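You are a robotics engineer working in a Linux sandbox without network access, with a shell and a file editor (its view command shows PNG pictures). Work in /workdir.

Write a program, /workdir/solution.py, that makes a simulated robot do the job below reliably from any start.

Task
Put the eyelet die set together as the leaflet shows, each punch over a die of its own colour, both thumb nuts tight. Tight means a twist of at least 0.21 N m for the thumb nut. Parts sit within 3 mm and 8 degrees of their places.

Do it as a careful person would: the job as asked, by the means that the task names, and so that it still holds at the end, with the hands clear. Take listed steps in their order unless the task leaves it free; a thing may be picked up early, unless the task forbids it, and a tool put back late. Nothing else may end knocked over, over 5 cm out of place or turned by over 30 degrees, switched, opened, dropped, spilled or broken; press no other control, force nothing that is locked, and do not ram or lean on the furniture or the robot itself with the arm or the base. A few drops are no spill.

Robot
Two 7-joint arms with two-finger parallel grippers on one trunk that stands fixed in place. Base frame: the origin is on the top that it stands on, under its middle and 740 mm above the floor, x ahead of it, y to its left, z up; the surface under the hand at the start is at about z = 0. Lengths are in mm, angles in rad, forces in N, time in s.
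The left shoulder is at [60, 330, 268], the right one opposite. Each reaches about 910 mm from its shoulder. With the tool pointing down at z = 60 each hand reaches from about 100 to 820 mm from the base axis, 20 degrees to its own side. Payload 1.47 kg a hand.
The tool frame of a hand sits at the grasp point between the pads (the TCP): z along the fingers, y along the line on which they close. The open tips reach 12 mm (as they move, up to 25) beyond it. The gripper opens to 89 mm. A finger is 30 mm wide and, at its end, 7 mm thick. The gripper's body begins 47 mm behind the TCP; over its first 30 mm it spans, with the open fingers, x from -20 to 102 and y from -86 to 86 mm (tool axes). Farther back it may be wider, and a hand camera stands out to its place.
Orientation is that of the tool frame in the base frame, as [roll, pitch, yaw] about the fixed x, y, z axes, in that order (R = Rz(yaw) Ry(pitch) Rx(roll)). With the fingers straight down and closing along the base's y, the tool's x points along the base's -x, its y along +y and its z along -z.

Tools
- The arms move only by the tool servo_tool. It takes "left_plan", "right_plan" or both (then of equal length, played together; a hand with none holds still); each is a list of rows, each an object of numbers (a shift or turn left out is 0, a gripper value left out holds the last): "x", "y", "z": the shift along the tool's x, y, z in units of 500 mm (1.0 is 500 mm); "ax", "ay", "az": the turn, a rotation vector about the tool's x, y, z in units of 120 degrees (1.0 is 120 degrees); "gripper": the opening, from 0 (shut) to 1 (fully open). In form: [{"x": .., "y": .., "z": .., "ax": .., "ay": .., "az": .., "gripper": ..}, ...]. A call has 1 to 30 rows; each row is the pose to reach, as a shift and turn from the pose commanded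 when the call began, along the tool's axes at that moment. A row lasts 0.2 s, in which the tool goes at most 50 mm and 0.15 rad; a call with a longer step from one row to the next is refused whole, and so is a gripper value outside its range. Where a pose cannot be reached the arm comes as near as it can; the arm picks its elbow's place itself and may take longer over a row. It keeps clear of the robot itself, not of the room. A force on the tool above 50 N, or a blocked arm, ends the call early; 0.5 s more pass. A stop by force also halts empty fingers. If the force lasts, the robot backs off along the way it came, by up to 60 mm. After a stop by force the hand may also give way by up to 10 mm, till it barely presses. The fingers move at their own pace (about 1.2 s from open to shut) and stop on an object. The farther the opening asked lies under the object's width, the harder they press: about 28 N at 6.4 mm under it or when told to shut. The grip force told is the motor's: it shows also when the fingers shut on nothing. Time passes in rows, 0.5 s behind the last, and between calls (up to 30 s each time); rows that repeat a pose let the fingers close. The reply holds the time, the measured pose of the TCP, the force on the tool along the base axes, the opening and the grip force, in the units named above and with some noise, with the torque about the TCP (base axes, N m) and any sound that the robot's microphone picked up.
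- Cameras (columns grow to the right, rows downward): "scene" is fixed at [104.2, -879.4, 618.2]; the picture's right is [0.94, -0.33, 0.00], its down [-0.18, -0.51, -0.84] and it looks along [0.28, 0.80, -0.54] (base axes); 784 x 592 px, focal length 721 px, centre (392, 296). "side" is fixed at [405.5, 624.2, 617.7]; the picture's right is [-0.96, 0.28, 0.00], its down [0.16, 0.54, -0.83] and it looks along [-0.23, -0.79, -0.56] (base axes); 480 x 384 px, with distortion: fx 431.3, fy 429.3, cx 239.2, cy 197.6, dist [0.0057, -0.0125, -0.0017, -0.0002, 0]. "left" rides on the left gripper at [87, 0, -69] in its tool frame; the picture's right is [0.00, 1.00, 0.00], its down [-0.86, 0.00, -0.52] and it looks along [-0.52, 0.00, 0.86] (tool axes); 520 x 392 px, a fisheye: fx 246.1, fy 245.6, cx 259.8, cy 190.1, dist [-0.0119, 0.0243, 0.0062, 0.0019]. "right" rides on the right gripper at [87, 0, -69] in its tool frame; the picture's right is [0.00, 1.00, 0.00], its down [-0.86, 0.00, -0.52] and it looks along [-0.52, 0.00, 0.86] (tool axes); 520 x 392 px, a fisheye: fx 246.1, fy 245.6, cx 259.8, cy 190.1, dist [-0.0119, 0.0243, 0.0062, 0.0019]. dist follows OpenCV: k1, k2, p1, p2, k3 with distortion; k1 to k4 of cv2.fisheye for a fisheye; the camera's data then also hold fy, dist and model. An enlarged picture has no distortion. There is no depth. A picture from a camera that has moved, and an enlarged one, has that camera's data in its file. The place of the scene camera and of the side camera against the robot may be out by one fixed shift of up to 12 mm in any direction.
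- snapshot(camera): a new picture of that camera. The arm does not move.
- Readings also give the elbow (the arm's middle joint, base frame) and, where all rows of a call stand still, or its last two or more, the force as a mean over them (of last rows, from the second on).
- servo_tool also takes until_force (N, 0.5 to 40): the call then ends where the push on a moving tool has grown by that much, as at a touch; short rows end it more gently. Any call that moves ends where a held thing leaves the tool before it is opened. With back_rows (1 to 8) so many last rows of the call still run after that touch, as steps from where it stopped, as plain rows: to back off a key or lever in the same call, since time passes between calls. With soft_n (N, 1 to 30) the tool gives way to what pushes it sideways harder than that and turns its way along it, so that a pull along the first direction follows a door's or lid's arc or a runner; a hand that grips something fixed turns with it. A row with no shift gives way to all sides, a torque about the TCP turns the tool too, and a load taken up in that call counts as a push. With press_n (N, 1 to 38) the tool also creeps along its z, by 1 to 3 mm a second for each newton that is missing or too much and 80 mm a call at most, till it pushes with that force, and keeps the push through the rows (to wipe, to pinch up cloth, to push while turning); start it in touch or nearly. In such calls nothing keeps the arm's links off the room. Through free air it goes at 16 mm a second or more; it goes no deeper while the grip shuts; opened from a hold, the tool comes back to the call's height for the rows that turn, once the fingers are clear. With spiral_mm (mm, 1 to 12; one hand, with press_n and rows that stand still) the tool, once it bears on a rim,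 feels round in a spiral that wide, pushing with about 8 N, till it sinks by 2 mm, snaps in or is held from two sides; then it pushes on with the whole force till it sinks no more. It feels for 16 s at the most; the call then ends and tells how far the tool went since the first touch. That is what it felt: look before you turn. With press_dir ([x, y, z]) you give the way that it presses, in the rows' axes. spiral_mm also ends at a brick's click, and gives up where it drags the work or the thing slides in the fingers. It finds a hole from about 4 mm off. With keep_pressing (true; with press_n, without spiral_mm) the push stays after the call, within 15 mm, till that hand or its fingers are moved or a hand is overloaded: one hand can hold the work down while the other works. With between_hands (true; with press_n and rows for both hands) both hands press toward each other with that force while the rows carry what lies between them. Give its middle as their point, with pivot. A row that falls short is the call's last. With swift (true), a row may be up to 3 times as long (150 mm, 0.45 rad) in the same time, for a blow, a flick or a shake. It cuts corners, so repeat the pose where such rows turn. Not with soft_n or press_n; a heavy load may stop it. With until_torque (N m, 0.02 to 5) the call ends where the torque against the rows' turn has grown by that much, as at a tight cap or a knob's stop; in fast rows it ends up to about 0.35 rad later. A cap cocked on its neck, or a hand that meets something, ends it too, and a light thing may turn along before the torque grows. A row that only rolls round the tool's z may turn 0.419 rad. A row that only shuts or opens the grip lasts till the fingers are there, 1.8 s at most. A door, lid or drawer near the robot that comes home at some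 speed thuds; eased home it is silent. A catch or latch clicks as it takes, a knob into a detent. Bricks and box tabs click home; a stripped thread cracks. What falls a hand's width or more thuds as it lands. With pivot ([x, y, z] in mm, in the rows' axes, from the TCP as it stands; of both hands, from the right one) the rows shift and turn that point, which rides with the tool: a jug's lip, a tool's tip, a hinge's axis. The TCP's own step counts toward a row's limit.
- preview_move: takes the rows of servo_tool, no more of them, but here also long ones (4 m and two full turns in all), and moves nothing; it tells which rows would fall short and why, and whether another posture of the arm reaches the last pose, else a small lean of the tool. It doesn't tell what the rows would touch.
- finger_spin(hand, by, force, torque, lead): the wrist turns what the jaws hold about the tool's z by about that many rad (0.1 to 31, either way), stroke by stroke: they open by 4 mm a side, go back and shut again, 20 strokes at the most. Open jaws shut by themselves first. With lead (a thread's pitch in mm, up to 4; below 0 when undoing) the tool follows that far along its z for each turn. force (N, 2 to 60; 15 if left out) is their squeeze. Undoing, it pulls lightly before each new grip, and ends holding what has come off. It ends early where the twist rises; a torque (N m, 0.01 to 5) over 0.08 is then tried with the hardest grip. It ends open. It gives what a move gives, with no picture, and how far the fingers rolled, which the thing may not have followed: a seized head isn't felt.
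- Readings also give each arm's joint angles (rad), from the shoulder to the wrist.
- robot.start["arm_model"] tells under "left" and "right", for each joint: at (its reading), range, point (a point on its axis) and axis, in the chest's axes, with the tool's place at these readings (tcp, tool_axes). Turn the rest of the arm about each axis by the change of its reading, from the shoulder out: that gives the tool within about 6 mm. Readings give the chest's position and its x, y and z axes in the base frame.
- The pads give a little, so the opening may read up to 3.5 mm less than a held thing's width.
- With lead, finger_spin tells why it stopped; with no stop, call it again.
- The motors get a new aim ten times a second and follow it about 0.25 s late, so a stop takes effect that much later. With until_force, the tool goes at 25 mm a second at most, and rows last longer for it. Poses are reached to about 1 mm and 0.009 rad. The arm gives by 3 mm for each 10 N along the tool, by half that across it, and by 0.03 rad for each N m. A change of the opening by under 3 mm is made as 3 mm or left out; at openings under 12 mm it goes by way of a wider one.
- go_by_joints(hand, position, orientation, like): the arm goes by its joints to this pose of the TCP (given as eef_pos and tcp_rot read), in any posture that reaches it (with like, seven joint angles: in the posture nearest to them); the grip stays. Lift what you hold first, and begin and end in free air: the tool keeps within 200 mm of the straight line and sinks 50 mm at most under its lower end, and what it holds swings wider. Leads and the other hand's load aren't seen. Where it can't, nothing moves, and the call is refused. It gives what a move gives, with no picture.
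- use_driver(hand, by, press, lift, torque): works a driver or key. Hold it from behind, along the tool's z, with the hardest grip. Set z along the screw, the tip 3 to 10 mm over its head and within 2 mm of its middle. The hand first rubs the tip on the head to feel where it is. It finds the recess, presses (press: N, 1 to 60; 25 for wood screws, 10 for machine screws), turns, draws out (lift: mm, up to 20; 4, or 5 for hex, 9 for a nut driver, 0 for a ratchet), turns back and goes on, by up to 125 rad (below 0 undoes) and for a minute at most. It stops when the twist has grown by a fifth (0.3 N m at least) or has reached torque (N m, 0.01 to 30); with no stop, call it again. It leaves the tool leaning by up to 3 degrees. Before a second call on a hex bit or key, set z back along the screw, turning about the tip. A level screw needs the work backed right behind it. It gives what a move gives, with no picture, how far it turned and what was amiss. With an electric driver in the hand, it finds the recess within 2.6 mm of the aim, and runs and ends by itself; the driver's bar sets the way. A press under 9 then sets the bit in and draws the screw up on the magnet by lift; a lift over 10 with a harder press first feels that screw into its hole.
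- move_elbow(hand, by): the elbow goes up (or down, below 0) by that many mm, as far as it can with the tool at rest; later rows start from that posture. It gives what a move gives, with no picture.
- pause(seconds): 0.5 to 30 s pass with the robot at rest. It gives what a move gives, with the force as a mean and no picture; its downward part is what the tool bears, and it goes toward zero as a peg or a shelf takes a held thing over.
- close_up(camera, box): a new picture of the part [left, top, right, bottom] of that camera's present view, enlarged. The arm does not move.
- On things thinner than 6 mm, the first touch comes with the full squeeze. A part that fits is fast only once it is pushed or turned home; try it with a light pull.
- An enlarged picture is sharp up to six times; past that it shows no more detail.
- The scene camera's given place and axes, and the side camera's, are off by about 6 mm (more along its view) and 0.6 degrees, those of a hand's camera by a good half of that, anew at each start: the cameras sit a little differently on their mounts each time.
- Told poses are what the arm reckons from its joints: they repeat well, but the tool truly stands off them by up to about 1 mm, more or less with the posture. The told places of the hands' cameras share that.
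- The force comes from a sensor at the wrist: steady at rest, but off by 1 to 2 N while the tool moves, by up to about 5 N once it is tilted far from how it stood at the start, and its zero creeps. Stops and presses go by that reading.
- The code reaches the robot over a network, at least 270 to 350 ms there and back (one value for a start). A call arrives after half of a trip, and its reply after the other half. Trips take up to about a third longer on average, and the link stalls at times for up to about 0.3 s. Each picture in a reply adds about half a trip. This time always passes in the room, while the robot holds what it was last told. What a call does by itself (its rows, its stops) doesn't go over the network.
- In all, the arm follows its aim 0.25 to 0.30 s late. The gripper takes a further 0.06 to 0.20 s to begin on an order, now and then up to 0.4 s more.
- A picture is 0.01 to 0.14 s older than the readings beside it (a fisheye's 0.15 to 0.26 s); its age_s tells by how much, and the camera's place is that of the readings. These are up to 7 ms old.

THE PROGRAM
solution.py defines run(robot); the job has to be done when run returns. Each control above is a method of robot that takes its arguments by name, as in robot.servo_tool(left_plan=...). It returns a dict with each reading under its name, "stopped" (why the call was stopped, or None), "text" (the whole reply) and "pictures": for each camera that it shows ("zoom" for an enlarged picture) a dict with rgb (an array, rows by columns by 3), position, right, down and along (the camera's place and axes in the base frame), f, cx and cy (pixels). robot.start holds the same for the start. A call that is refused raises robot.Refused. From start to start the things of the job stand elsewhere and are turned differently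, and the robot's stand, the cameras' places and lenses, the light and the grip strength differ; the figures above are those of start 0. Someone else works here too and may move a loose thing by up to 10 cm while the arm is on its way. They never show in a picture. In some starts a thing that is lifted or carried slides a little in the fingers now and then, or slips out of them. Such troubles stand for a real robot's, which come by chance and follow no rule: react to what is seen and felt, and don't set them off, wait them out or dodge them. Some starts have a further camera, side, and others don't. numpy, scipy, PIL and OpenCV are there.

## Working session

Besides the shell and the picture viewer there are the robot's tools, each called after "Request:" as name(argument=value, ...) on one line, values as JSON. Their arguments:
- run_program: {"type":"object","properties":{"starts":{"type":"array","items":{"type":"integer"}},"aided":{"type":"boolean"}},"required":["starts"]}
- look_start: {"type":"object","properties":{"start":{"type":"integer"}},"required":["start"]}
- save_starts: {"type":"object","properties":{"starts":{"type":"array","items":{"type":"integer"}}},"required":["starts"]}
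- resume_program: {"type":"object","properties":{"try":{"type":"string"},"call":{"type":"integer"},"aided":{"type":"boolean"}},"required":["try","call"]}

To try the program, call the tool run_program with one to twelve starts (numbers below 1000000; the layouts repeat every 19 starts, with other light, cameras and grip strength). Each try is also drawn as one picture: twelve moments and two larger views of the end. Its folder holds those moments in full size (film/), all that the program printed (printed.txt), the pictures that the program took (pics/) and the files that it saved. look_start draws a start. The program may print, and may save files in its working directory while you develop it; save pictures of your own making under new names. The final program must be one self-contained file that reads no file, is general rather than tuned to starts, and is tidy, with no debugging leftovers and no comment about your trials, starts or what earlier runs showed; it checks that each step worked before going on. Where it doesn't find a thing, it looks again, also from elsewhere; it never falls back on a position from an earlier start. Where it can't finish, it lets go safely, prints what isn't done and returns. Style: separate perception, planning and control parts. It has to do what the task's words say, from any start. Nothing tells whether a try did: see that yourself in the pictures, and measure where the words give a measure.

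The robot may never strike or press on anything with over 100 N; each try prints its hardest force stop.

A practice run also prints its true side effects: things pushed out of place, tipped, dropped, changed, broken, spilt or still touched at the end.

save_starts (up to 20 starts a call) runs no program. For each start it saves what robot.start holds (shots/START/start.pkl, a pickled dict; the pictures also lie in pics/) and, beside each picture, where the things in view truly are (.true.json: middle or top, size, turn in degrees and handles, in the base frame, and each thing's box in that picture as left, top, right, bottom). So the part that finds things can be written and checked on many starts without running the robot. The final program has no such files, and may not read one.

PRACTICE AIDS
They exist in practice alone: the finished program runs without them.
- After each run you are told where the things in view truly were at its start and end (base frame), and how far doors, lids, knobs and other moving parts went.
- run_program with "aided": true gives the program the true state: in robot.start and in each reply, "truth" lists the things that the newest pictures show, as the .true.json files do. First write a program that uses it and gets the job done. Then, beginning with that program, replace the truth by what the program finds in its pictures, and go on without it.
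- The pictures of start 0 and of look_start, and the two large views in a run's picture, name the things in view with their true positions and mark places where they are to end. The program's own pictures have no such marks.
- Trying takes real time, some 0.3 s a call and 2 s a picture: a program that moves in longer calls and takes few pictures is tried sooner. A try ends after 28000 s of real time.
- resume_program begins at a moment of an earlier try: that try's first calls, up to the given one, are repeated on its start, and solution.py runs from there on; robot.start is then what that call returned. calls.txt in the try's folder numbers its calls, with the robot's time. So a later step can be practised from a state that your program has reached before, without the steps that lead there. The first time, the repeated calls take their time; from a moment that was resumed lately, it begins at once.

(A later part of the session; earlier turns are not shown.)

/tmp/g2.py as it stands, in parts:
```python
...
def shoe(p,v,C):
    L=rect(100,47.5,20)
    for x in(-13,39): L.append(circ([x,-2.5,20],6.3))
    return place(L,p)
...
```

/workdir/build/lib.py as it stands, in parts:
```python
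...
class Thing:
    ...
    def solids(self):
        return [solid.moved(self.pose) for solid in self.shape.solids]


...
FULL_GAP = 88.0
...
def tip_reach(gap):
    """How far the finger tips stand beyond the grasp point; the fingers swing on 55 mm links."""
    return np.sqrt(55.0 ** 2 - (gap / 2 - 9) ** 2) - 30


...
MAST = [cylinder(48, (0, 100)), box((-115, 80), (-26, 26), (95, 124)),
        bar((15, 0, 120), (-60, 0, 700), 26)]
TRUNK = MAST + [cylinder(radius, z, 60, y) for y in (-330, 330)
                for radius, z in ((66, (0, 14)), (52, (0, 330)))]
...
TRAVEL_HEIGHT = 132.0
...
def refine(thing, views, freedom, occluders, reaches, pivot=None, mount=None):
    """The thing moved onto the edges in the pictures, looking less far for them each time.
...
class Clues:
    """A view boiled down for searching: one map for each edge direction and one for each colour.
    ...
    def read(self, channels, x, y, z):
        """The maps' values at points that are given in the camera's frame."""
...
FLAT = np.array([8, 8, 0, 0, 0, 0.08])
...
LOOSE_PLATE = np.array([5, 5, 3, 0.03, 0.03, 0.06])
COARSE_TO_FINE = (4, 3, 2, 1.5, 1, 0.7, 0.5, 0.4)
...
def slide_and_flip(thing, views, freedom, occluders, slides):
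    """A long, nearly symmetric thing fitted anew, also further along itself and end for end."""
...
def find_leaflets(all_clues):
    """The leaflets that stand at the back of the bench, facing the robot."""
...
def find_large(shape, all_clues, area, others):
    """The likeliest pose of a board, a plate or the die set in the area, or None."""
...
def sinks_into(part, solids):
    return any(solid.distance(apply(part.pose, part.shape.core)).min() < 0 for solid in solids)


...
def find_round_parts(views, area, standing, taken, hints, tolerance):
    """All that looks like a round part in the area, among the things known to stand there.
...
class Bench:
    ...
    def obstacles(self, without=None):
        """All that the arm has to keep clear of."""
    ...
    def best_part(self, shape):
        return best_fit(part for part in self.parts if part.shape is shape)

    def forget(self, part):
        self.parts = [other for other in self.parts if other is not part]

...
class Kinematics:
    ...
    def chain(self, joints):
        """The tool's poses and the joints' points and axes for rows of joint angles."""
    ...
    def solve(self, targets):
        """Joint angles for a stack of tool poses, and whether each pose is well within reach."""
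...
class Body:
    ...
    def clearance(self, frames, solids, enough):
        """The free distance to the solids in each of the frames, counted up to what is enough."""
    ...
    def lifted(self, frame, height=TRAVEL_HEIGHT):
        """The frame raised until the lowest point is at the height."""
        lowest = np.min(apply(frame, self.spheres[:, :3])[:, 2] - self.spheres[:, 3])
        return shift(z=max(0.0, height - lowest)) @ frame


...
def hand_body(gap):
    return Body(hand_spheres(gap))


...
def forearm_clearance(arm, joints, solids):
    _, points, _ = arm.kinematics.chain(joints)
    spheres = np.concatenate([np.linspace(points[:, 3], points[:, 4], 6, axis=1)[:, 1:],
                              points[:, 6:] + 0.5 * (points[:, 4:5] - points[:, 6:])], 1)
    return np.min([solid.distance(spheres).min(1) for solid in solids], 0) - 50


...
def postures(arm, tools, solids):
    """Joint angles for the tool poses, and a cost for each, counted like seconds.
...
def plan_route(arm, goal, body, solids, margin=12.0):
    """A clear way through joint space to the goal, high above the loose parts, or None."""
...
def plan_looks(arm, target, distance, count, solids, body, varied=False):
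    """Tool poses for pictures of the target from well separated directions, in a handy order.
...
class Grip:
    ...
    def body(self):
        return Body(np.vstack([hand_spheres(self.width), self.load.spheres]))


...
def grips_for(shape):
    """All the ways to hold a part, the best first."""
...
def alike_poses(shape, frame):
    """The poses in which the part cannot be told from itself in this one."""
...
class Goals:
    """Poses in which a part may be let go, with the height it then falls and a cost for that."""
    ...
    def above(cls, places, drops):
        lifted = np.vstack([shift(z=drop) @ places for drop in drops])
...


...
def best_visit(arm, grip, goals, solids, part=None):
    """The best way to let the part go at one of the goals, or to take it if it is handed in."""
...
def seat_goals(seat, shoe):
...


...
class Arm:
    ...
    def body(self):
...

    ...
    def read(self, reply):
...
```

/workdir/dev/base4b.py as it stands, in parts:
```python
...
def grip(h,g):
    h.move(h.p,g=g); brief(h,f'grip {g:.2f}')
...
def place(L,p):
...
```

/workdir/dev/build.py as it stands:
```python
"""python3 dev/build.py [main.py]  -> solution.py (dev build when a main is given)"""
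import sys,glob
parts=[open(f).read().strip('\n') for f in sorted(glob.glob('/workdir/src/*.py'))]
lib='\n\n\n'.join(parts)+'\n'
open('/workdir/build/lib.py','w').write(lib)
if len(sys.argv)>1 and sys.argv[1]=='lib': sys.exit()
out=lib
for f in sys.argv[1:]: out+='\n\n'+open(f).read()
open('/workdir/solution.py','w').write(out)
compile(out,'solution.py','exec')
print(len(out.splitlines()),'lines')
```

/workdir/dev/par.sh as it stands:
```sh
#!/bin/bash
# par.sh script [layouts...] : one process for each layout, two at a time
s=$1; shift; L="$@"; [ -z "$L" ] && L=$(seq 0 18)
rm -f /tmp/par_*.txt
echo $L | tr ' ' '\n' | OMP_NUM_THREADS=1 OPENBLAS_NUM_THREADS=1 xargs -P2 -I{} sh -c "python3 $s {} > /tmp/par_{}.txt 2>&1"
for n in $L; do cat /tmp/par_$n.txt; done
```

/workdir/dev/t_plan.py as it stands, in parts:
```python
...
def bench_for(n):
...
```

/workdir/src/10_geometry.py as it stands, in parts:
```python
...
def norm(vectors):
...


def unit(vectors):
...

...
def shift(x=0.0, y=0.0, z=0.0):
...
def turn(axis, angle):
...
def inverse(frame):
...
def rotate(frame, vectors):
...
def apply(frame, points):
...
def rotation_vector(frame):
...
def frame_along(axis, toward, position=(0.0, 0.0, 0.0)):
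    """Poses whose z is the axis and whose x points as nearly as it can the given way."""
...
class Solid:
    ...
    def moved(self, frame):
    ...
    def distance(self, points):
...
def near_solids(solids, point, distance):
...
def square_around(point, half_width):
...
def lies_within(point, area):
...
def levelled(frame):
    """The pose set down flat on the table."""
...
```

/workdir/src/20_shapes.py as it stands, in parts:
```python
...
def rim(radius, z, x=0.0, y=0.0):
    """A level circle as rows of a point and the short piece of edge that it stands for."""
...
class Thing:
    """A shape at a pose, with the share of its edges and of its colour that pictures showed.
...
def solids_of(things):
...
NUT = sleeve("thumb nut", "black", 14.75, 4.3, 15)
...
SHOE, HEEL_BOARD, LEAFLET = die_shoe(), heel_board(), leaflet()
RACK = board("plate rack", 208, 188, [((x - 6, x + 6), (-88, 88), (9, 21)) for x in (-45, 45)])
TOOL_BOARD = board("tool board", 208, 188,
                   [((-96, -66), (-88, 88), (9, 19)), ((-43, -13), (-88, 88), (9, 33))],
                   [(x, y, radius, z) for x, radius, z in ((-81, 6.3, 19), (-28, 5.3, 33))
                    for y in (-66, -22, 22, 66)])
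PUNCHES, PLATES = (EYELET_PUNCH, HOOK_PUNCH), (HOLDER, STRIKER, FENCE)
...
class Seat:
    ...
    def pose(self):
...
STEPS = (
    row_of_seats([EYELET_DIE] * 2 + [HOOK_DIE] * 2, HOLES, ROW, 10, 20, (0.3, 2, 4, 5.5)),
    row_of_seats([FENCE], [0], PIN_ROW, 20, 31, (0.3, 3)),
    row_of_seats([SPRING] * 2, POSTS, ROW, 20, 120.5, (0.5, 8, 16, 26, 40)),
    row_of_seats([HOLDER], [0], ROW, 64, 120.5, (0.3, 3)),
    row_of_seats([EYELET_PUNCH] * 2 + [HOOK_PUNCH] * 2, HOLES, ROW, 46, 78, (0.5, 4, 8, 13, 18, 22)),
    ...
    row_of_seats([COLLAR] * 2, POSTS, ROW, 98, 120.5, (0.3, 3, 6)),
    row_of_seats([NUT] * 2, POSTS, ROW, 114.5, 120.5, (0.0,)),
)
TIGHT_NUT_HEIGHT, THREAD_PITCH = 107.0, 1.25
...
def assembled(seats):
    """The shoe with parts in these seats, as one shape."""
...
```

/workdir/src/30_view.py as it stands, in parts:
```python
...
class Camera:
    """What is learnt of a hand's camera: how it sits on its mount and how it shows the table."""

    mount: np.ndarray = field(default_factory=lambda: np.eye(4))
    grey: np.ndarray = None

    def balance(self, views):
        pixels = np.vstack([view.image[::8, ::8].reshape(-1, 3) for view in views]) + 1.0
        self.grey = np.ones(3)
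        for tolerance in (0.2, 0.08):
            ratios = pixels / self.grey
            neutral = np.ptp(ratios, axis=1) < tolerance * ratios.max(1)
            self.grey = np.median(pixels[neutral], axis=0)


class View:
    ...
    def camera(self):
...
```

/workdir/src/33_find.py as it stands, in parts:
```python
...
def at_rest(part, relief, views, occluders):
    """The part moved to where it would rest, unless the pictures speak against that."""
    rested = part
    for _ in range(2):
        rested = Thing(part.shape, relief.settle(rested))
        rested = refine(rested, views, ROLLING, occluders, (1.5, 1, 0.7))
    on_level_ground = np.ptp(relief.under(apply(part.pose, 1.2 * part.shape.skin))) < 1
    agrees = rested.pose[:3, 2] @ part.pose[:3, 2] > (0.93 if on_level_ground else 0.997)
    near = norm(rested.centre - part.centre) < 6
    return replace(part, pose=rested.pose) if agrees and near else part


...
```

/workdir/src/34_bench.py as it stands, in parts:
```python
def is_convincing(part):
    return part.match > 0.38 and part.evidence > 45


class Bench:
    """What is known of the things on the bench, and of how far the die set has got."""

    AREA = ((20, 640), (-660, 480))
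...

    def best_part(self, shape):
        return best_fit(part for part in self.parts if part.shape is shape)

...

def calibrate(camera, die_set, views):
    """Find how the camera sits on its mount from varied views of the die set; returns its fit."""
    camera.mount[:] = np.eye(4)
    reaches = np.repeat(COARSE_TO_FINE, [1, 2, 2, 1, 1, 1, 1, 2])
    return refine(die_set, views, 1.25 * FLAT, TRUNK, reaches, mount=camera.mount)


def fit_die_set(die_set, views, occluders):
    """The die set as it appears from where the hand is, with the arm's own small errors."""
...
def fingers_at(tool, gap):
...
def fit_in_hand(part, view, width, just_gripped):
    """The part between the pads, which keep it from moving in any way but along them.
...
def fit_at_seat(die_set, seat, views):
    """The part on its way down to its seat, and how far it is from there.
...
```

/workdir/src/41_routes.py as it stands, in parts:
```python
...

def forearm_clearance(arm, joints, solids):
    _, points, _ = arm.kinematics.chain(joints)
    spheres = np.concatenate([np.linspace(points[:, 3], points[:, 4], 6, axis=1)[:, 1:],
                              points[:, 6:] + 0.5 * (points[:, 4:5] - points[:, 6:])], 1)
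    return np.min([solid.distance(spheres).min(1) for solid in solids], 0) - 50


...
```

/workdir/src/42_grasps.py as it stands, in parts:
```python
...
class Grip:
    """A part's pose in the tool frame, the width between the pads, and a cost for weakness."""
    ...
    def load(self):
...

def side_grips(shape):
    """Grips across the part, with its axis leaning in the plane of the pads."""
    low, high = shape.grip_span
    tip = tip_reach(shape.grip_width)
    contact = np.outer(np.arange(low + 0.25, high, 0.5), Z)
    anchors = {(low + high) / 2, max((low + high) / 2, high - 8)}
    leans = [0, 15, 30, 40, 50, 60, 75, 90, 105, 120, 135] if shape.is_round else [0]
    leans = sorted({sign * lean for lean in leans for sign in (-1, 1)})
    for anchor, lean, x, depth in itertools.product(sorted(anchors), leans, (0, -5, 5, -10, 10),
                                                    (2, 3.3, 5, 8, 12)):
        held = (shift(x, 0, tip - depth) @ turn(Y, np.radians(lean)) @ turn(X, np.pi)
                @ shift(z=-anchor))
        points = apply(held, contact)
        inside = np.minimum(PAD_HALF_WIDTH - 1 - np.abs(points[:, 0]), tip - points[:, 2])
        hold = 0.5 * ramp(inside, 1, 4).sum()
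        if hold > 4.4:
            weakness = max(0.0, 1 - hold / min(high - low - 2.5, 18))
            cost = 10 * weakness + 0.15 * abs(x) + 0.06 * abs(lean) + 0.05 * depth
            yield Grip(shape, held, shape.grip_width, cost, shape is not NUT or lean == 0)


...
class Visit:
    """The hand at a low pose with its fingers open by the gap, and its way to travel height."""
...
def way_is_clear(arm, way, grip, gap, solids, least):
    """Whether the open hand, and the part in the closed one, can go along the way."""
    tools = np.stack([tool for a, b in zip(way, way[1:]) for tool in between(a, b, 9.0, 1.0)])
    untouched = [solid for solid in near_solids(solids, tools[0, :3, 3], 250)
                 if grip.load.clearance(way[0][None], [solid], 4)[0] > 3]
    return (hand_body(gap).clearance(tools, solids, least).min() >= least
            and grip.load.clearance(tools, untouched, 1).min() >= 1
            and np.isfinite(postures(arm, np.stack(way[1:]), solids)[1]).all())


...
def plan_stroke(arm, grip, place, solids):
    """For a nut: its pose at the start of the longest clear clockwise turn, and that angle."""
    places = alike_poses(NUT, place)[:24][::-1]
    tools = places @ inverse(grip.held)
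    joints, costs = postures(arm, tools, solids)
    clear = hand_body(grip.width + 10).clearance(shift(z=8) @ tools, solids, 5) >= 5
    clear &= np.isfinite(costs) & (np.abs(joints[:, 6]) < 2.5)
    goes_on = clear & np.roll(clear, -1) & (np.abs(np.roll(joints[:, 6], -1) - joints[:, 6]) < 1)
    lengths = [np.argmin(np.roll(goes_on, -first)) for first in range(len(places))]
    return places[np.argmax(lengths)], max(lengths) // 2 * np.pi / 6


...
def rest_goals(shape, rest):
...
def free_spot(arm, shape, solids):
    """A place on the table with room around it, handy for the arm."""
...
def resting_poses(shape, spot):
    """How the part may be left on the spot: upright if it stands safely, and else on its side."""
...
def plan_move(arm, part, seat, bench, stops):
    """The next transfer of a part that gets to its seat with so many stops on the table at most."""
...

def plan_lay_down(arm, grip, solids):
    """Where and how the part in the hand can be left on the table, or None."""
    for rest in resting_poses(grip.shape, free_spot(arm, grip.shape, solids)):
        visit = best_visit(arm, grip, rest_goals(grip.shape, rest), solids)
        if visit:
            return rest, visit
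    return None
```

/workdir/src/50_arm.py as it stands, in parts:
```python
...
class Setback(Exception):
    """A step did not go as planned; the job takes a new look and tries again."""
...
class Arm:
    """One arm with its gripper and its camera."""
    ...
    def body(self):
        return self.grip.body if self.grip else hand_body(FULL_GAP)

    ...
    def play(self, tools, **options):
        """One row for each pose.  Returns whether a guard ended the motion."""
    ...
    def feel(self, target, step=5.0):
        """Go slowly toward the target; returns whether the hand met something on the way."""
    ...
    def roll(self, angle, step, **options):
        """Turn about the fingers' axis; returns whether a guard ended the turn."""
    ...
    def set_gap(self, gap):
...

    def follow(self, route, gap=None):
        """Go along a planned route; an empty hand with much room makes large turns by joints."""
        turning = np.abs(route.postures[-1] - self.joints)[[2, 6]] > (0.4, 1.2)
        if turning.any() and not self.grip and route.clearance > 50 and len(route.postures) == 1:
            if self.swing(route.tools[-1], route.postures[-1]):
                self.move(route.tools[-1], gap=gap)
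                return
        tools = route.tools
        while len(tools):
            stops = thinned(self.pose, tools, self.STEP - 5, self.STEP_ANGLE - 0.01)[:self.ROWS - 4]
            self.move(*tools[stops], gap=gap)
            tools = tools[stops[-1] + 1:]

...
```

```bash
cd /workdir/dev && cat > t_why.py <<'E'
from t_plan import *
def limit(body,tools,solids):
    c=np.array([body.clearance(tools,[s],20) for s in solids]); k=c.min(0).argmax(); j=c[:,k].argmin(); s=solids[j]
    return f"best {c[j,k]:.1f} vs {s.frame[:3,3].round()} half{s.half.round()} r{s.radius:.0f}"
def why(n,name,x=None):
    B,arms=bench_for(n)
    for step in S.STEPS:
        for seat in step:
            p=B.best_part(seat.shape)
            if seat.shape.name==name and (x is None or seat.place[0]==x):
                sol=B.obstacles(p); picks=S.Goals.above(S.alike_poses(p.shape,p.pose),[0.]); goals=S.seat_goals(seat,B.shoe)
                return B,arms,p,seat,sol,picks,goals
            B.forget(p); B.filled+=(seat,)
if __name__=='__main__':
  for n,name,x in ((0,'punch holder',0),(2,'edge fence',0),(3,'striker plate',0),(3,'collar',75)):
    B,arms,p,seat,sol,picks,goals=why(n,name,x); print(n,name)
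    for g in S.grips_for(p.shape)[:3]:
        a=arms[0]; tp=picks.places@S.inverse(g.held); tg=goals.places@S.inverse(g.held)
        print(' ',g.held[:3,3].round(1),bool(S.best_visit(a,g,picks,sol,p)),limit(S.hand_body(g.width+8),tp,sol),S.postures(a,tp,sol)[1].min().round(1),'|',bool(S.best_visit(a,g,goals,sol)),limit(S.hand_body(g.width+7),tg,sol),S.postures(a,tg,sol)[1].min().round(1))
E
python3 t_why.py
```

```text
0 punch holder
  [ 0.   0.  22.7] False best 11.4 vs [ 365. -384.    4.] half[104.  94.   4.] r0 inf | False best 20.0 vs [420.   0. -50.] half[ 480. 1200.   50.] r0 0.0
  [ 0.   0.  22.7] True best 11.4 vs [ 365. -384.    4.] half[104.  94.   4.] r0 0.0 | False best 20.0 vs [420.   0. -50.] half[ 480. 1200.   50.] r0 0.0
  [ 0.   0.  18.7] False best 7.4 vs [ 365. -384.    4.] half[104.  94.   4.] r0 inf | False best 20.0 vs [420.   0. -50.] half[ 480. 1200.   50.] r0 0.0
2 edge fence
  [ 0.  0. 25.] True best 11.8 vs [ 326. -417.    5.] half[104.  94.   4.] r0 0.0 | False best 3.0 vs [ 138. -165.   10.] half[100.  48.  10.] r0 inf
  [ 0.  0. 21.] True best 7.8 vs [ 326. -417.    5.] half[104.  94.   4.] r0 0.0 | False best -1.0 vs [ 138. -165.   10.] half[100.  48.  10.] r0 inf
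  [-5.  0. 25.] True best 11.9 vs [ 326. -417.    5.] half[104.  94.   4.] r0 0.0 | False best 1.8 vs [ 125. -161.   26.] half[0. 0. 6.] r10 inf
3 striker plate
  [ 0.   0.  22.7] False best 11.6 vs [ 305. -435.    4.] half[104.  94.   4.] r0 inf | True best 15.3 vs [ 288. -216.   71.] half[95. 21.  7.] r0 0.3
  [ 0.   0.  19.7] False best 8.6 vs [ 305. -435.    4.] half[104.  94.   4.] r0 inf | False best 12.4 vs [ 288. -216.   71.] half[95. 21.  7.] r0 inf
  [ 0.   0.  15.7] False best 4.6 vs [ 305. -435.    4.] half[104.  94.   4.] r0 inf | False best 8.6 vs [ 288. -216.   71.] half[95. 21.  7.] r0 inf
3 collar
  [ 0.   0.  24.9] False best -0.4 vs [420.   0. -50.] half[ 480. 1200.   50.] r0 inf | False best 6.4 vs [ 288. -216.   94.] half[95. 21.  4.] r0 inf
  [ 0.   0.  21.9] False best -3.4 vs [420.   0. -50.] half[ 480. 1200.   50.] r0 inf | False best 3.4 vs [ 288. -216.   94.] half[95. 21.  4.] r0 inf
  [ 0.   0.  17.9] False best -7.4 vs [420.   0. -50.] half[ 480. 1200.   50.] r0 inf | False best -0.6 vs [ 288. -216.   94.] half[95. 21.  4.] r0 inf
```

```bash
cd /workdir/dev && cat > /tmp/t.py <<'E'
import sys; sys.path.insert(0,'/workdir/dev')
from t_why import *
for n,name,x,which in ((0,'punch holder',0,0),(2,'edge fence',0,1),(3,'striker plate',0,0),(3,'striker plate',0,1),(3,'collar',75,0)):
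    B,arms,p,seat,sol,picks,goals=why(n,name,x); a=arms[0]; g=S.grips_for(p.shape)[0]
    t=((picks,goals)[which].places@S.inverse(g.held))[:2 if name!='collar' else 24:1 if name!='collar' else 6]
    j,ok=a.kinematics.solve(t); print(n,name,ok); print(j)
    for s in sol:
        c=S.forearm_clearance(a,j,[s])
        if c.min()<8: print('   ',s.frame[:3,3].round(),s.radius,c)
print(a.kinematics.chain(j[:1])[1])
E
python3 /tmp/t.py
```

```text
0 punch holder [False]
[[ 0.05 -0.19  0.    2.88 -0.02  0.44  3.  ]]
2 edge fence [ True  True]
[[ 1.12 -0.53  0.    3.14  0.    0.53  1.6 ]
 [ 1.12 -0.53  0.    3.14  0.    0.53 -1.54]]
    [  60. -330.  165.] 52 [-9.21 -9.16]
    [  60. -330.  270.] 85 [-44.4  -44.35]
3 striker plate [ True  True]
[[-0.41 -0.28  0.    2.97 -0.    0.44  2.75]
 [-0.41 -0.28  0.    2.97 -0.    0.44 -0.4 ]]
    [  60. -330.  270.] 85 [2.13 2.16]
3 striker plate [ True  True]
[[ 0.46 -0.6   0.    2.93 -0.    0.81  1.94]
 [ 0.46 -0.6   0.    2.93 -0.    0.81 -1.2 ]]
    [  60. -330.  270.] 85 [6.77 6.8 ]
3 collar [False False False False]
[[ 1.69 -0.85  0.    3.36 -0.05  0.62  0.62]
 [ 1.69 -0.85  0.    3.36 -0.05  0.62 -0.95]
 [ 1.69 -0.85  0.    3.36 -0.05  0.62 -2.52]
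 [ 1.69 -0.85  0.    3.36 -0.05  0.62  2.2 ]]
    [  60. -330.  165.] 52 [-63.31 -63.3  -63.33 -63.33]
    [  60. -330.  270.] 85 [-83.31 -83.3  -83.33 -83.33]
[[[  60.   -330.    268.  ]
  [  60.   -330.    268.  ]
  [  86.94 -548.46  461.38]
  [  82.75 -514.04  500.83]
  [  50.23 -250.87  270.65]
  [  50.23 -250.87  270.65]
  [  40.6  -174.63  174.33]]]
```

```bash
cd /workdir && python3 - <<'E'
p='/workdir/src/41_routes.py'; s=open(p).read()
s=s.replace('''def forearm_clearance(arm, joints, solids):
    _, points, _''','''def forearm_clearance(arm, joints, solids):
    """The joints' limits keep the forearm off the arm's own base, so that is left out."""
    solids = [solid for solid in solids
              if norm(solid.frame[:2, 3] - arm.kinematics.shoulder[:2]) > 10]
    _, points, _''')
open(p,'w').write(s)
p='/workdir/src/42_grasps.py'; s=open(p).read()
s=s.replace('''    untouched = [solid for solid in near_solids(solids, tools[0, :3, 3], 250)
                 if grip.load.clearance(way[0][None], [solid], 4)[0] > 3]
''','')
s=s.replace("grip.load.clearance(tools, untouched, 1).min() >= 1","grip.load.clearance(tools[1:], MAST[1:], 2).min() >= 2")
open(p,'w').write(s)
p='/workdir/src/33_find.py'; s=open(p).read()
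s=s.replace('''    return replace(part, pose=rested.pose) if agrees and near else part
''','''    if agrees and near:
        return replace(part, pose=rested.pose)
    sunk = max(0.0, -apply(part.pose, part.shape.skin)[:, 2].min())
    return replace(part, pose=shift(z=sunk) @ part.pose)
''')
open(p,'w').write(s)
E
python3 dev/build.py lib; cd dev; (time ./par.sh t_small.py) > /tmp/small.txt 2>&1; grep -v others /tmp/small.txt | cut -c1-170
```

```text
Still running in the background as job /tmp/bash_jobs.1000/6dd6ff85fcd5 (pid 5695).
```

```bash
cd /workdir && python3 - <<'E'
p='/workdir/src/34_bench.py'; s=open(p).read()
a=s.index("    def best_part(self, shape):"); b=s.index("def calibrate(")
s=s[:a]+'''    def best_part(self, seat):
        """The part to try next for the seat; one that has ended up on the shoe comes first."""
        def promise(part):
            on_shoe = self.die_set.solids[0].distance(part.centre * [1, 1, 0]) < 1
            return part.evidence + 1000 * (on_shoe and is_convincing(part))

        parts = [part for part in self.parts if part.shape is seat.shape]
        return max(parts, key=promise, default=None)

    def forget(self, part):
        self.parts = [other for other in self.parts if other is not part]

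    def find_die_set(self, views, area):
        """Look for the die set in the area; returns whether it is there."""
        found = find_large(assembled(self.filled), coarse_clues(views), area, [])
        if found:
            self.shoe = found.pose
        return found is not None

    def take_stock(self, views):
        """Find everything anew in a survey of the whole bench."""
        all_clues = coarse_clues(views)
        self.leaflets, self.boards, self.parts = find_leaflets(all_clues), [], []
        for shape in (TOOL_BOARD, HEEL_BOARD, *self.missing_plates(), RACK):
            self.add_large(shape, all_clues, self.AREA)
        self.update_round_parts(views, self.AREA, 1.0)

    def missing_plates(self):
        known = [item.shape for item in self.parts + list(self.filled)]
        return [shape for shape in PLATES if shape not in known]

    def add_large(self, shape, all_clues, area):
        found = find_large(shape, all_clues, area, self.standing)
        if found:
            (self.parts if shape in PLATES else self.boards).append(found)

    def update(self, views, point, half_width, tolerance):
        """Find anew what lies around the point."""
        area = square_around(point, half_width)
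        for thing in self.standing:
            if thing.shape is not LEAFLET and near_solids(thing.solids, point, half_width):
                self.follow(thing, views)
        for shape in self.missing_plates():
            self.add_large(shape, coarse_clues(views), area)
        self.update_round_parts(views, area, tolerance)

    def follow(self, thing, views):
        """Correct the pose of a large thing, even if it has been moved."""
        others = [other for other in self.standing if other.shape is not thing.shape]
        freedom = LOOSE_PLATE if thing.shape in PLATES else FLAT
        fit = refine(thing, views, freedom / 2, solids_of(others), COARSE_TO_FINE[1:-1])
        if fit.match < 0.3 and fit.evidence < -60:
            area = square_around(thing.centre, 130)
            fit = find_large(thing.shape, coarse_clues(views), area, others)
        if fit is None:
            self.forget(thing)
        elif fit.match > 0.3 and thing.shape is assembled(self.filled):
            self.shoe = fit.pose
        elif fit.match > 0.3:
            thing.pose, thing.match, thing.evidence = fit.pose, fit.match, fit.evidence

    def update_round_parts(self, views, area, tolerance):
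        area = area[0], (area[1][0], min(area[1][1], max(self.border, area[1][0] + 10)))
        before = [part for part in self.parts
                  if part.shape.is_round and lies_within(part.centre, area)]
        seated = [Thing(seat.shape, self.shoe @ seat.pose) for seat in self.filled
                  if seat.shape.is_round]
        found = find_round_parts(views, area, self.standing, solids_of(seated), before, tolerance)
        self.parts = [part for part in self.parts if part not in before]
        others = solids_of(part for part in self.parts if part.shape.is_round)
        self.parts += [part for part in found
                       if lies_within(part.centre, area) and not sinks_into(part, others)]

    def inspect(self, part, views):
        """The part as close views of it show it, or None if it is not there."""
        expected = part.centre
        self.update(views, expected, 50, 0.5)
        rivals = [other for other in self.parts
                  if other.shape is part.shape and norm(other.centre - expected) < 30]
        self.parts = [other for other in self.parts if other not in rivals or is_convincing(other)]
        found = min(filter(is_convincing, rivals), default=None,
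                    key=lambda other: norm(other.centre - expected))
        if found and not found.shape.is_round:
            others = solids_of(other for other in self.standing if other is not found)
            found.pose = slide_and_flip(found, views, LOOSE_PLATE, others, (-9, 0, 9)).pose
        return found


'''+s[b:]
s=s.replace('''def is_convincing(part):
    return part.match > 0.38 and part.evidence > 45
''','''def is_convincing(part):
    return part.match > (0.38 if part.shape.is_round else 0.3) and part.evidence > 45


def coarse_clues(views):
    return [Clues(view, 3, screens=TRUNK) for view in views]
''')
open(p,'w').write(s)

p='/workdir/src/42_grasps.py'; s=open(p).read()
s=s[:s.index("def plan_lay_down")]+'''def plan_lay_down(arm, rest, solids):
    """Where and how to leave the part in the hand: in this pose if it can be, else as it comes."""
    grip = arm.grip
    spot = free_spot(arm, grip.shape, solids)
    for place in [rest] * (rest is not None) + resting_poses(grip.shape, spot):
        visit = best_visit(arm, grip, rest_goals(grip.shape, place), solids)
        if visit:
            return place, visit
    sunk = shift(*(spot - 500 * Z - apply(arm.pose @ grip.held, grip.shape.middle))) @ arm.pose
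    tool = grip.body.lifted(sunk, 1.0)
    return tool @ grip.held, Visit([tool, grip.body.lifted(tool)], grip.width + 7, 0.0, 0.0)


def tool_over(place, height, tool, grip):
    """The tool pose, nearest to this one, that has the held part square above the place."""
    heading = (inverse(place) @ tool @ grip.held)[:2, 0]
    spin = np.arctan2(heading[1], heading[0])
    if not grip.shape.is_round:
        spin = np.round(spin / np.pi) * np.pi
    return place @ shift(z=height) @ turn(Z, spin) @ inverse(grip.held)
'''
s=s.replace("hand_body(grip.width + 10).clearance(shift(z=8) @ tools, solids, 5) >= 5","hand_body(grip.width + 12).clearance(shift(z=4) @ tools, solids, 5) >= 5")
s=s.replace('''def side_grips(shape):''','''def held_across(shape, anchor, depth, x=0.0, lean=0.0):
    """The part's pose in the hand with a height of its axis so deep behind the finger tips."""
    place = shift(x, 0, tip_reach(shape.grip_width) - depth)
    return place @ turn(Y, np.radians(lean)) @ turn(X, np.pi) @ shift(z=-anchor)


TURNING_GRIP = Grip(NUT, held_across(NUT, 3.0, 0.0), NUT.grip_width)


def side_grips(shape):''')
s=s.replace('''        held = (shift(x, 0, tip - depth) @ turn(Y, np.radians(lean)) @ turn(X, np.pi)
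                @ shift(z=-anchor))
''','''        held = held_across(shape, anchor, depth, x, lean)
''')
open(p,'w').write(s)

p='/workdir/src/20_shapes.py'; s=open(p).read()
s=s.replace("114.5, 120.5, (0.0,))","114.5, 120.5, (-2,))")
open(p,'w').write(s)

p='/workdir/src/50_arm.py'; s=open(p).read()
s=s.replace("return self.grip.body if self.grip else hand_body(FULL_GAP)","return self.grip.body if self.grip else hand_body(min(round(self.gap), FULL_GAP))")
s=s.replace("def follow(self, route, gap=None):","def follow(self, route):").replace("self.move(route.tools[-1], gap=gap)","self.move(route.tools[-1])").replace("self.move(*tools[stops], gap=gap)","self.move(*tools[stops])")
open(p,'w').write(s)
E
cat > src/51_skills.py <<'E'
class Worker:
    """The robot at the bench, with one arm at work and the other parked."""

    NUDGES = ((1.2, 0), (-1.2, 0), (0, 1), (0, -1), (2.4, 0), (-2.4, 0), (3.6, 0), (-3.6, 0))
    SNUG, TIGHT, MOST_TURNING = 0.12, 0.27, 60.0

    def __init__(self, robot):
        self.arms = [Arm(robot, side) for side in ("right", "left")]
        self.arm, self.bench = self.arms[0], Bench()
        self.way_back, self.disturbed = [], []

    # Getting about

    def go(self, goal):
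        route = plan_route(self.arm, goal, self.arm.body, self.bench.obstacles())
        if route is None:
            self.arm.troubles.append(goal)
            raise Setback("there is no clear way for the arm")
        self.arm.follow(route)

    def park(self, arm):
        if norm(arm.pose[:3, 3] - arm.park[:3, 3]) > 20:
            self.arm = arm
            self.go(arm.park)

    def use(self, arm):
        for other in self.arms:
            if other is not arm:
                self.park(other)
        self.arm = arm

    def descend(self, way):
        """Feel along a way, from its end at travel height down to its first pose."""
        for above, below in zip(way[:0:-1], way[-2::-1]):
            self.way_back.insert(0, above)
            if self.arm.feel(below):
                self.arm.troubles.append(way[0])
                self.disturbed.append(way[0][:3, 3])
                raise Setback("the hand met something on its way down")

    def withdraw(self):
        """Go back up to travel height the way the hand came, gently at first."""
        arm = self.arm
        way, self.way_back = self.way_back[:-1], []
        if way:
            arm.move(*way, step=10)
        top = arm.body.lifted(arm.pose)
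        rise = top[2, 3] - arm.pose[2, 3]
        if rise > 5:
            heights = np.cumsum([3, 5, 7, 10, 15] + [20] * 10)
            arm.play(list(shift(z=np.r_[heights[heights < rise], rise]) @ arm.pose))

    def recover(self):
        """Come back to an empty hand at travel height, and look over what has been disturbed."""
        arm = self.arm
        if arm.grip:
            arm.set_gap(0)
            if not arm.holds:
                self.disturbed.append(arm.pose[:3, 3])
                arm.grip = None
        self.withdraw()
        if arm.grip:
            self.put_down()
        while self.disturbed:
            self.look_around(self.disturbed.pop())

    # Looking

    def look(self, target, distance, half_width, count, varied=False):
        """Views of the target from up to so many directions."""
        arm, views = self.arm, []
        solids = self.bench.obstacles()
        for tool in plan_looks(arm, target, distance, count, solids, arm.body, varied):
            route = plan_route(arm, tool, arm.body, solids)
            if route:
                arm.follow(route)
                views.append(arm.view(target, half_width))
            else:
                arm.troubles.append(tool)
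        return views

    def look_closely(self, target, half_width, count):
        views = self.look(target, max(240, 2.3 * half_width), half_width, count)
        if len(views) < 2:
            raise Setback("the place cannot be seen well")
        return views

    def sweep(self, targets, count=1):
        """Wide views of all the targets on the table that the arm can get a look at."""
        return [view for x, y in targets for view in self.look(np.r_[x, y, 0.0], 380, 165, count)]

    def look_around(self, point):
        """Find anew what lies within a hand's length of the point."""
        point = np.r_[np.clip(point[0], 130, 520), point[1], 10]
        views = self.sweep(point[:2] + 60 * np.array([[1, 1], [1, -1], [-1, -1], [-1, 1]]))
        if views:
            self.bench.update(views, point, 170, 1.0)

    def sight_die_set(self, seat):
        """The die set as the camera shows it from where the hand is."""
        arm, bench = self.arm, self.bench
        in_the_way = fingers_at(arm.pose, arm.gap)
        if arm.grip:
            in_the_way += Thing(arm.grip.shape, arm.pose @ arm.grip.held).solids
        view = arm.view(apply(bench.shoe, np.multiply(seat.place, [0.5, 0.5, 1])), 115)
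        found = fit_die_set(bench.die_set, [view], in_the_way)
        if found.match < 0.3:
            self.withdraw()
            views = self.look(bench.die_set.centre, 400, 200, 2)
            if views:
                bench.find_die_set(views, square_around(bench.die_set.centre, 130))
            raise Setback("the die set is not where it was")
        bench.shoe = levelled(found.pose)
        return found.pose

    def sight_held_part(self, just_gripped=False):
        """Measure how the part sits between the fingers."""
        arm, grip = self.arm, self.arm.grip
        if not arm.holds:
            raise Setback(f"the {grip.shape.name} is not in the hand")
        part = Thing(grip.shape, arm.pose @ grip.held)
        view = arm.view(part.centre, grip.shape.reach + 16)
        found = fit_in_hand(part, view, grip.width, just_gripped)
        if found.match > 0.25:
            arm.grip = replace(grip, held=inverse(arm.pose) @ found.pose)

    def check_seat(self, seat):
        """Make sure that the part is down in its seat; one that is not counts as loose again."""
        bench = self.bench
        expected = Thing(seat.shape, bench.shoe @ seat.pose)
        views = self.look_closely(expected.centre, max(85, seat.shape.reach + 20), 2)
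        die_set = fit_die_set(bench.die_set, views, expected.solids)
        part, error = fit_at_seat(die_set, seat, views)
        if part.match > 0.3 and error < 2.5:
            bench.shoe, bench.filled = levelled(die_set.pose), bench.filled + (seat,)
            return
        if is_convincing(part):
            bench.parts.append(part)
        else:
            self.disturbed.append(expected.centre)
        raise Setback(f"the {seat.shape.name} is not down in its seat")

    # Handling

    def pick(self, part, transfer):
        arm, grip, visit = self.arm, transfer.grip, transfer.pick
        arm.set_gap(visit.gap)
        self.go(visit.hover)
        occluders = self.bench.obstacles(without=part) + fingers_at(arm.pose, arm.gap)
        seen = refine(part, [arm.view(part.centre, part.shape.reach + 30)], [1, 1, 0, 0, 0, 0],
                      occluders, COARSE_TO_FINE[2:-1])
        if seen.match < 0.2 and seen.evidence < -8:
            self.disturbed.append(part.centre)
            raise Setback(f"the {part.shape.name} has been moved")
        correction = (seen.centre - part.centre) * (seen.match > 0.4)
        self.descend([shift(*correction) @ tool for tool in visit.way])
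        arm.set_gap(0)
        if abs(arm.gap - grip.width) > 3:
            arm.set_gap(visit.gap)
            arm.troubles.append(visit.tool)
            self.disturbed.append(part.centre)
            raise Setback(f"the fingers did not close on the {part.shape.name}")
        arm.grip = grip
        self.bench.forget(part)
        self.sight_held_part(just_gripped=True)
        self.withdraw()

    def let_go(self, gap):
        self.arm.grip = None
        self.arm.set_gap(gap)
        self.withdraw()

    def put_down(self, rest=None):
        """Leave the held part on the table."""
        arm, shape = self.arm, self.arm.grip.shape
        self.sight_held_part()
        rest, visit = plan_lay_down(arm, rest, self.bench.obstacles())
        self.go(visit.hover)
        arm.feel(shift(z=12) @ visit.tool) or arm.feel(visit.tool, step=2.5)
        self.bench.parts.append(Thing(shape, rest, match=1.0, evidence=500.0))
        self.let_go(visit.gap)

    def hover_over(self, seat):
        """Hold the part high above its seat; returns the visit planned and the seat's pose."""
        arm, place = self.arm, None
        for _ in range(4):
            solids, goals = self.bench.obstacles(), seat_goals(seat, self.bench.shoe)
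            if seat.shape is NUT:
                start, _ = plan_stroke(arm, arm.grip, self.bench.shoe @ seat.pose, solids)
                goals = Goals.above(start[None], seat.drops)
            visit = best_visit(arm, arm.grip, goals, solids)
            if visit is None:
                break
            change = inverse(arm.pose) @ visit.hover
            if place is not None and norm(change[:3, 3]) + 100 * norm(rotation_vector(change)) < 25:
                return visit, place
            self.go(visit.hover)
            self.sight_held_part()
            place = self.sight_die_set(seat) @ seat.pose
        raise Setback(f"held like this, the {seat.shape.name} cannot go to its seat")

    def insert(self, seat, place, drop):
        """Lower the part into its seat, feeling for the opening if it meets the rim."""
        arm, offset, nudges = self.arm, np.zeros(3), list(self.NUDGES)
        upright, height = arm.pose, seat.depth + 4
        sideways = frame_along(Z, np.cross(arm.pose[:3, 1], Z))
        for _ in range(len(nudges) + 3):
            arm.move(tool_over(shift(*offset) @ place, height, upright, arm.grip), step=3)
            free = arm.force
            if not arm.feel(tool_over(shift(*offset) @ place, drop, upright, arm.grip), step=2.5):
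                return
            reached = (inverse(place) @ arm.pose @ arm.grip.held)[2, 3]
            if reached < max(*seat.drops, 0) + 2:
                return
            push, height = arm.force - free, reached + 3
            if norm(push[:2]) > max(1.5, 0.3 * abs(push[2])):
                offset = offset + 0.6 * unit(push * [1, 1, 0])
            elif nudges:
                offset = rotate(sideways, [*nudges.pop(0), 0])
            arm.move(shift(z=3) @ arm.pose, step=3)
        raise Setback(f"the {seat.shape.name} does not go in")

    def set_in(self, seat):
        """Take the held part to its seat and leave it there."""
        arm = self.arm
        visit, place = self.hover_over(seat)
        arm.move(tool_over(place, (inverse(place) @ arm.pose @ arm.grip.held)[2, 3], arm.pose,
                           arm.grip), step=10)
        if arm.feel(tool_over(place, seat.depth + 8, arm.pose, arm.grip)):
            raise Setback("the hand met something above the seat")
        self.sight_held_part()
        place = self.sight_die_set(seat) @ seat.pose
        self.insert(seat, place, visit.drop)
        if seat.shape is NUT:
            self.start_thread(place)
        self.let_go(visit.gap)

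    def start_thread(self, place):
        """Give the nut that bears on its stud a first turn, about its own axis."""
        arm = self.arm
        _, angle = plan_stroke(arm, arm.grip, place, self.bench.obstacles())
        angles = np.arange(0.12, angle + 0.06, 0.12)
        places = arm.pose @ arm.grip.held @ turn(Z, -angles)
        places = shift(z=-THREAD_PITCH * angles / (2 * np.pi)) @ places
        arm.play(list(places @ inverse(arm.grip.held)), until_torque=self.SNUG)

    def tighten(self, seat):
        """Turn the nut down, stroke by stroke, until the wrist feels that it is tight."""
        arm, grip, gap = self.arm, TURNING_GRIP, NUT.grip_width + 12
        start, angle = plan_stroke(arm, grip, self.bench.shoe @ seat.pose, self.bench.obstacles())
        if angle < 1:
            raise Setback("there is no room to turn the nut")
        arm.set_gap(gap)
        self.go(arm.body.lifted(start @ inverse(grip.held), TRAVEL_HEIGHT + 10))
        tool = tool_over(self.sight_die_set(seat) @ seat.pose, 0.0, arm.pose, grip)
        self.descend([tool, arm.pose])
        snug = False
        for _ in range(int(self.MOST_TURNING / angle) + 2):
            arm.set_gap(0)
            if abs(arm.gap - grip.width) > 3:
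                break
            first = arm.joints[6]
            if snug and arm.roll(min(angle, 1.4), 0.05, until_torque=self.TIGHT):
                self.let_go(gap)
                return
            snug = snug or arm.roll(angle, 0.3, until_torque=self.SNUG)
            arm.set_gap(gap)
            arm.roll(-abs(arm.joints[6] - first), 0.4)
            arm.move(tool)
        self.let_go(gap)
        raise Setback("the nut does not come tight")
E
cat > src/60_job.py <<'E'
# ======================================================================================
# The job
# ======================================================================================

class Job:
    """The leaflet's steps in their order, each tried again after a setback."""

    ATTEMPTS, SURVEYS, ARM_CHANGE = 10, 5, 6.0
    SURVEY_ROWS, SURVEY_COLUMNS = (490, 300, 110), {"left": (410, 280, 150),
                                                    "right": (20, -110, -240, -370, -500)}

    def __init__(self, robot):
        self.worker = Worker(robot)
        self.bench, self.surveys, self.tight = self.worker.bench, 0, set()

    def persist(self, action, *arguments):
        """Repeat an action until it reports that it is done."""
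        for _ in range(self.ATTEMPTS):
            try:
                self.worker.recover()
                if action(*arguments):
                    return True
            except (Setback, self.worker.arm.robot.Refused) as setback:
                print(f"Trying again: {setback}")
        return False

    def survey(self):
        """Look over the whole bench with both hands; later surveys add views from elsewhere."""
        worker, bench, views = self.worker, self.bench, []
        if self.surveys == self.SURVEYS:
            return False
        self.surveys += 1
        for arm in worker.arms[::-1]:
            worker.use(arm)
            targets = [(x, y) for row, x in enumerate(self.SURVEY_ROWS)
                       for y in self.SURVEY_COLUMNS[arm.side][::(-1) ** row]]
            own = worker.sweep(targets, 1 if self.surveys == 1 else 2)
            arm.camera.balance(own)
            views += own
        if not bench.find_die_set(views, bench.AREA):
            raise Setback("the die shoe is not to be seen")
        for arm in worker.arms:
            if not arm.camera.is_calibrated:
                self.calibrate(arm)
        bench.take_stock(views)
        return True

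    def calibrate(self, arm):
        self.worker.use(arm)
        views = self.worker.look(self.bench.shoe[:3, 3] + 30 * Z, 300, 122, 5, varied=True)
        found = calibrate(arm.camera, self.bench.die_set, views) if len(views) > 2 else None
        if found is None or found.match < 0.45:
            raise Setback(f"the {arm.side} camera could not be calibrated")
        arm.camera.is_calibrated, self.bench.shoe = True, found.pose

    def choose_arm(self, part, seat):
        """The arm that can bring the part to the seat best, as far as is known yet."""
        arms = self.worker.arms
        for stops in (0, 2):
            moves = {arm: plan_move(arm, part, seat, self.bench, stops) for arm in arms}
            costs = {arm: move.cost + self.ARM_CHANGE * (arm is not self.worker.arm)
                     for arm, move in moves.items() if move}
            if costs:
                return min(costs, key=costs.get)
        return min(arms, key=lambda arm: norm(arm.kinematics.shoulder - part.centre))

    def fill(self, seat):
        """Bring a part one move nearer to the seat; returns whether it is in."""
        worker, bench = self.worker, self.bench
        expected = bench.best_part(seat)
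        if expected is None:
            self.survey()
            return False
        worker.use(self.choose_arm(expected, seat))
        views = worker.look_closely(expected.centre, max(85, seat.shape.reach + 25), 3)
        part = bench.inspect(expected, views)
        if part is None:
            if is_convincing(expected):
                worker.disturbed.append(expected.centre)
            raise Setback(f"there is no {seat.shape.name} where one was expected")
        move = plan_move(worker.arm, part, seat, bench, 2)
        if move is None:
            raise Setback(f"the {seat.shape.name} cannot be gripped where it lies")
        worker.pick(part, move)
        if move.rest is not None:
            worker.put_down(move.rest)
            return False
        worker.set_in(seat)
        worker.check_seat(seat)
        return True

    def tighten(self, seat):
        """Tighten the nut that has been started at the seat, and see that it has gone down."""
        worker, bench = self.worker, self.bench
        down = replace(seat, place=(*seat.place[:2], TIGHT_NUT_HEIGHT))
        place, solids = bench.shoe @ down.pose, bench.obstacles()
        strokes = {arm: min(plan_stroke(arm, TURNING_GRIP, place, solids)[1], 3.0)
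                   + 0.1 * (arm is worker.arm) for arm in worker.arms}
        worker.use(max(strokes, key=strokes.get))
        worker.tighten(down)
        bench.filled = tuple(down if other == seat else other for other in bench.filled)
        self.tight.add(seat)
        return True

    def work(self):
        if not self.persist(self.survey):
            return
        for step in STEPS:
            for seat in step * 2:
                if seat not in self.bench.filled:
                    self.persist(self.fill, seat)
            if any(seat not in self.bench.filled for seat in step):
                return
        first, second = STEPS[-1]
        for seat in (first, second, first):
            self.persist(self.tighten, seat)

    def leave(self):
        for arm in self.worker.arms:
            self.worker.park(arm)
        return True

    def report(self):
        for seat in itertools.chain(*STEPS):
            if seat not in self.bench.filled and seat not in self.tight:
                print(f"Not done: the {seat.shape.name} at {seat.place[0]} mm is not in place.")
            elif seat.shape is NUT and seat not in self.tight:
                print(f"Not done: the thumb nut at {seat.place[0]} mm is not tight.")
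        if len(self.tight) == len(STEPS[-1]):
            print("The die set is together and both nuts are tight.")


def run(robot):
    job = Job(robot)
    try:
        job.work()
    finally:
        job.worker.disturbed.clear()
        job.persist(job.leave)
        job.report()
E
python3 - <<'E'
p='/workdir/src/30_view.py'; s=open(p).read()
s=s.replace("    grey: np.ndarray = None\n","    grey: np.ndarray = None\n    is_calibrated: bool = False\n")
open(p,'w').write(s)
E
cat /tmp/bash_jobs.1000/6dd6ff85fcd5/stdout
```

```text
(no output)
```

```bash
cat /tmp/bash_jobs.1000/6dd6ff85fcd5/stdout; cd /workdir; python3 dev/build.py lib; cd dev; (./par.sh t_close.py 1 2 6 7 16 18; ./par.sh t_plan.py) > /tmp/plan.txt 2>&1 &
```

```text
0 92s weakest ['hpun(289,-11) m0.69 t0.6 e117', 'epun(460,110) m0.56 t0.6 e179']
1 85s weakest ['edie(105,-18) m0.66 t0.6 e126', 'epun(368,30) m0.50 t0.6 e141']
2 79s weakest ['epun(159,-28) m0.52 t0.6 e135', 'epun(171,199) m0.58 t0.6 e164']
3 89s weakest ['epun(167,6) m0.51 t0.6 e137', 'hpun(514,69) m0.64 t0.9 e163']
4 71s weakest ['hpun(67,72) m0.73 t0.8 e100', 'epun(259,23) m0.50 t0.6 e152']
5 76s weakest ['hpun(477,34) m0.71 t0.8 e169', 'epun(414,248) m0.55 t0.6 e196']
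6 97s weakest ['edie(485,-189) m0.67 t0.6 e114', 'edie(487,-116) m0.67 t0.6 e138']
7 69s weakest ['epun(455,142) m0.53 t0.5 e105', 'hpun(494,-60) m0.63 t0.9 e145']
    BAD collar[555.0, 189.0, 5.0] tilt0 -> ccol(557,189) m0.72 t1.0 e251 tilt 25 d5
8 78s weakest ['hpun(265,66) m0.68 t0.6 e139', 'hpun(197,-60) m0.70 t0.7 e172']
9 74s weakest ['epun(203,180) m0.53 t0.6 e141', 'epun(476,40) m0.56 t0.6 e145']
10 88s weakest ['epun(199,66) m0.61 t0.6 e178', 'edie(349,142) m0.64 t0.6 e179']
11 76s weakest ['epun(482,0) m0.57 t0.6 e141', 'epun(453,304) m0.59 t0.6 e174']
12 82s weakest ['edie(102,-9) m0.68 t0.6 e141', 'hpun(521,252) m0.79 t0.9 e173']
13 72s weakest ['epun(495,222) m0.58 t0.6 e125', 'edie(486,37) m0.67 t0.6 e174']
14 80s weakest ['edie(552,74) m0.74 t0.6 e119', 'epun(281,147) m0.51 t0.6 e120']
15 82s weakest ['epun(295,146) m0.51 t0.6 e98', 'epun(513,56) m0.61 t0.6 e164']
16 82s weakest ['epun(285,68) m0.55 t0.5 e73', 'epun(157,25) m0.49 t0.6 e135']
17 81s weakest ['epun(456,268) m0.55 t0.6 e183', 'edie(499,117) m0.78 t0.6 e198']
18 76s weakest ['epun(415,-66) m0.52 t0.5 e127', 'edie(490,207) m0.63 t0.6 e138']

real	13m30.292s
user	23m4.593s
sys	1m55.056s
```

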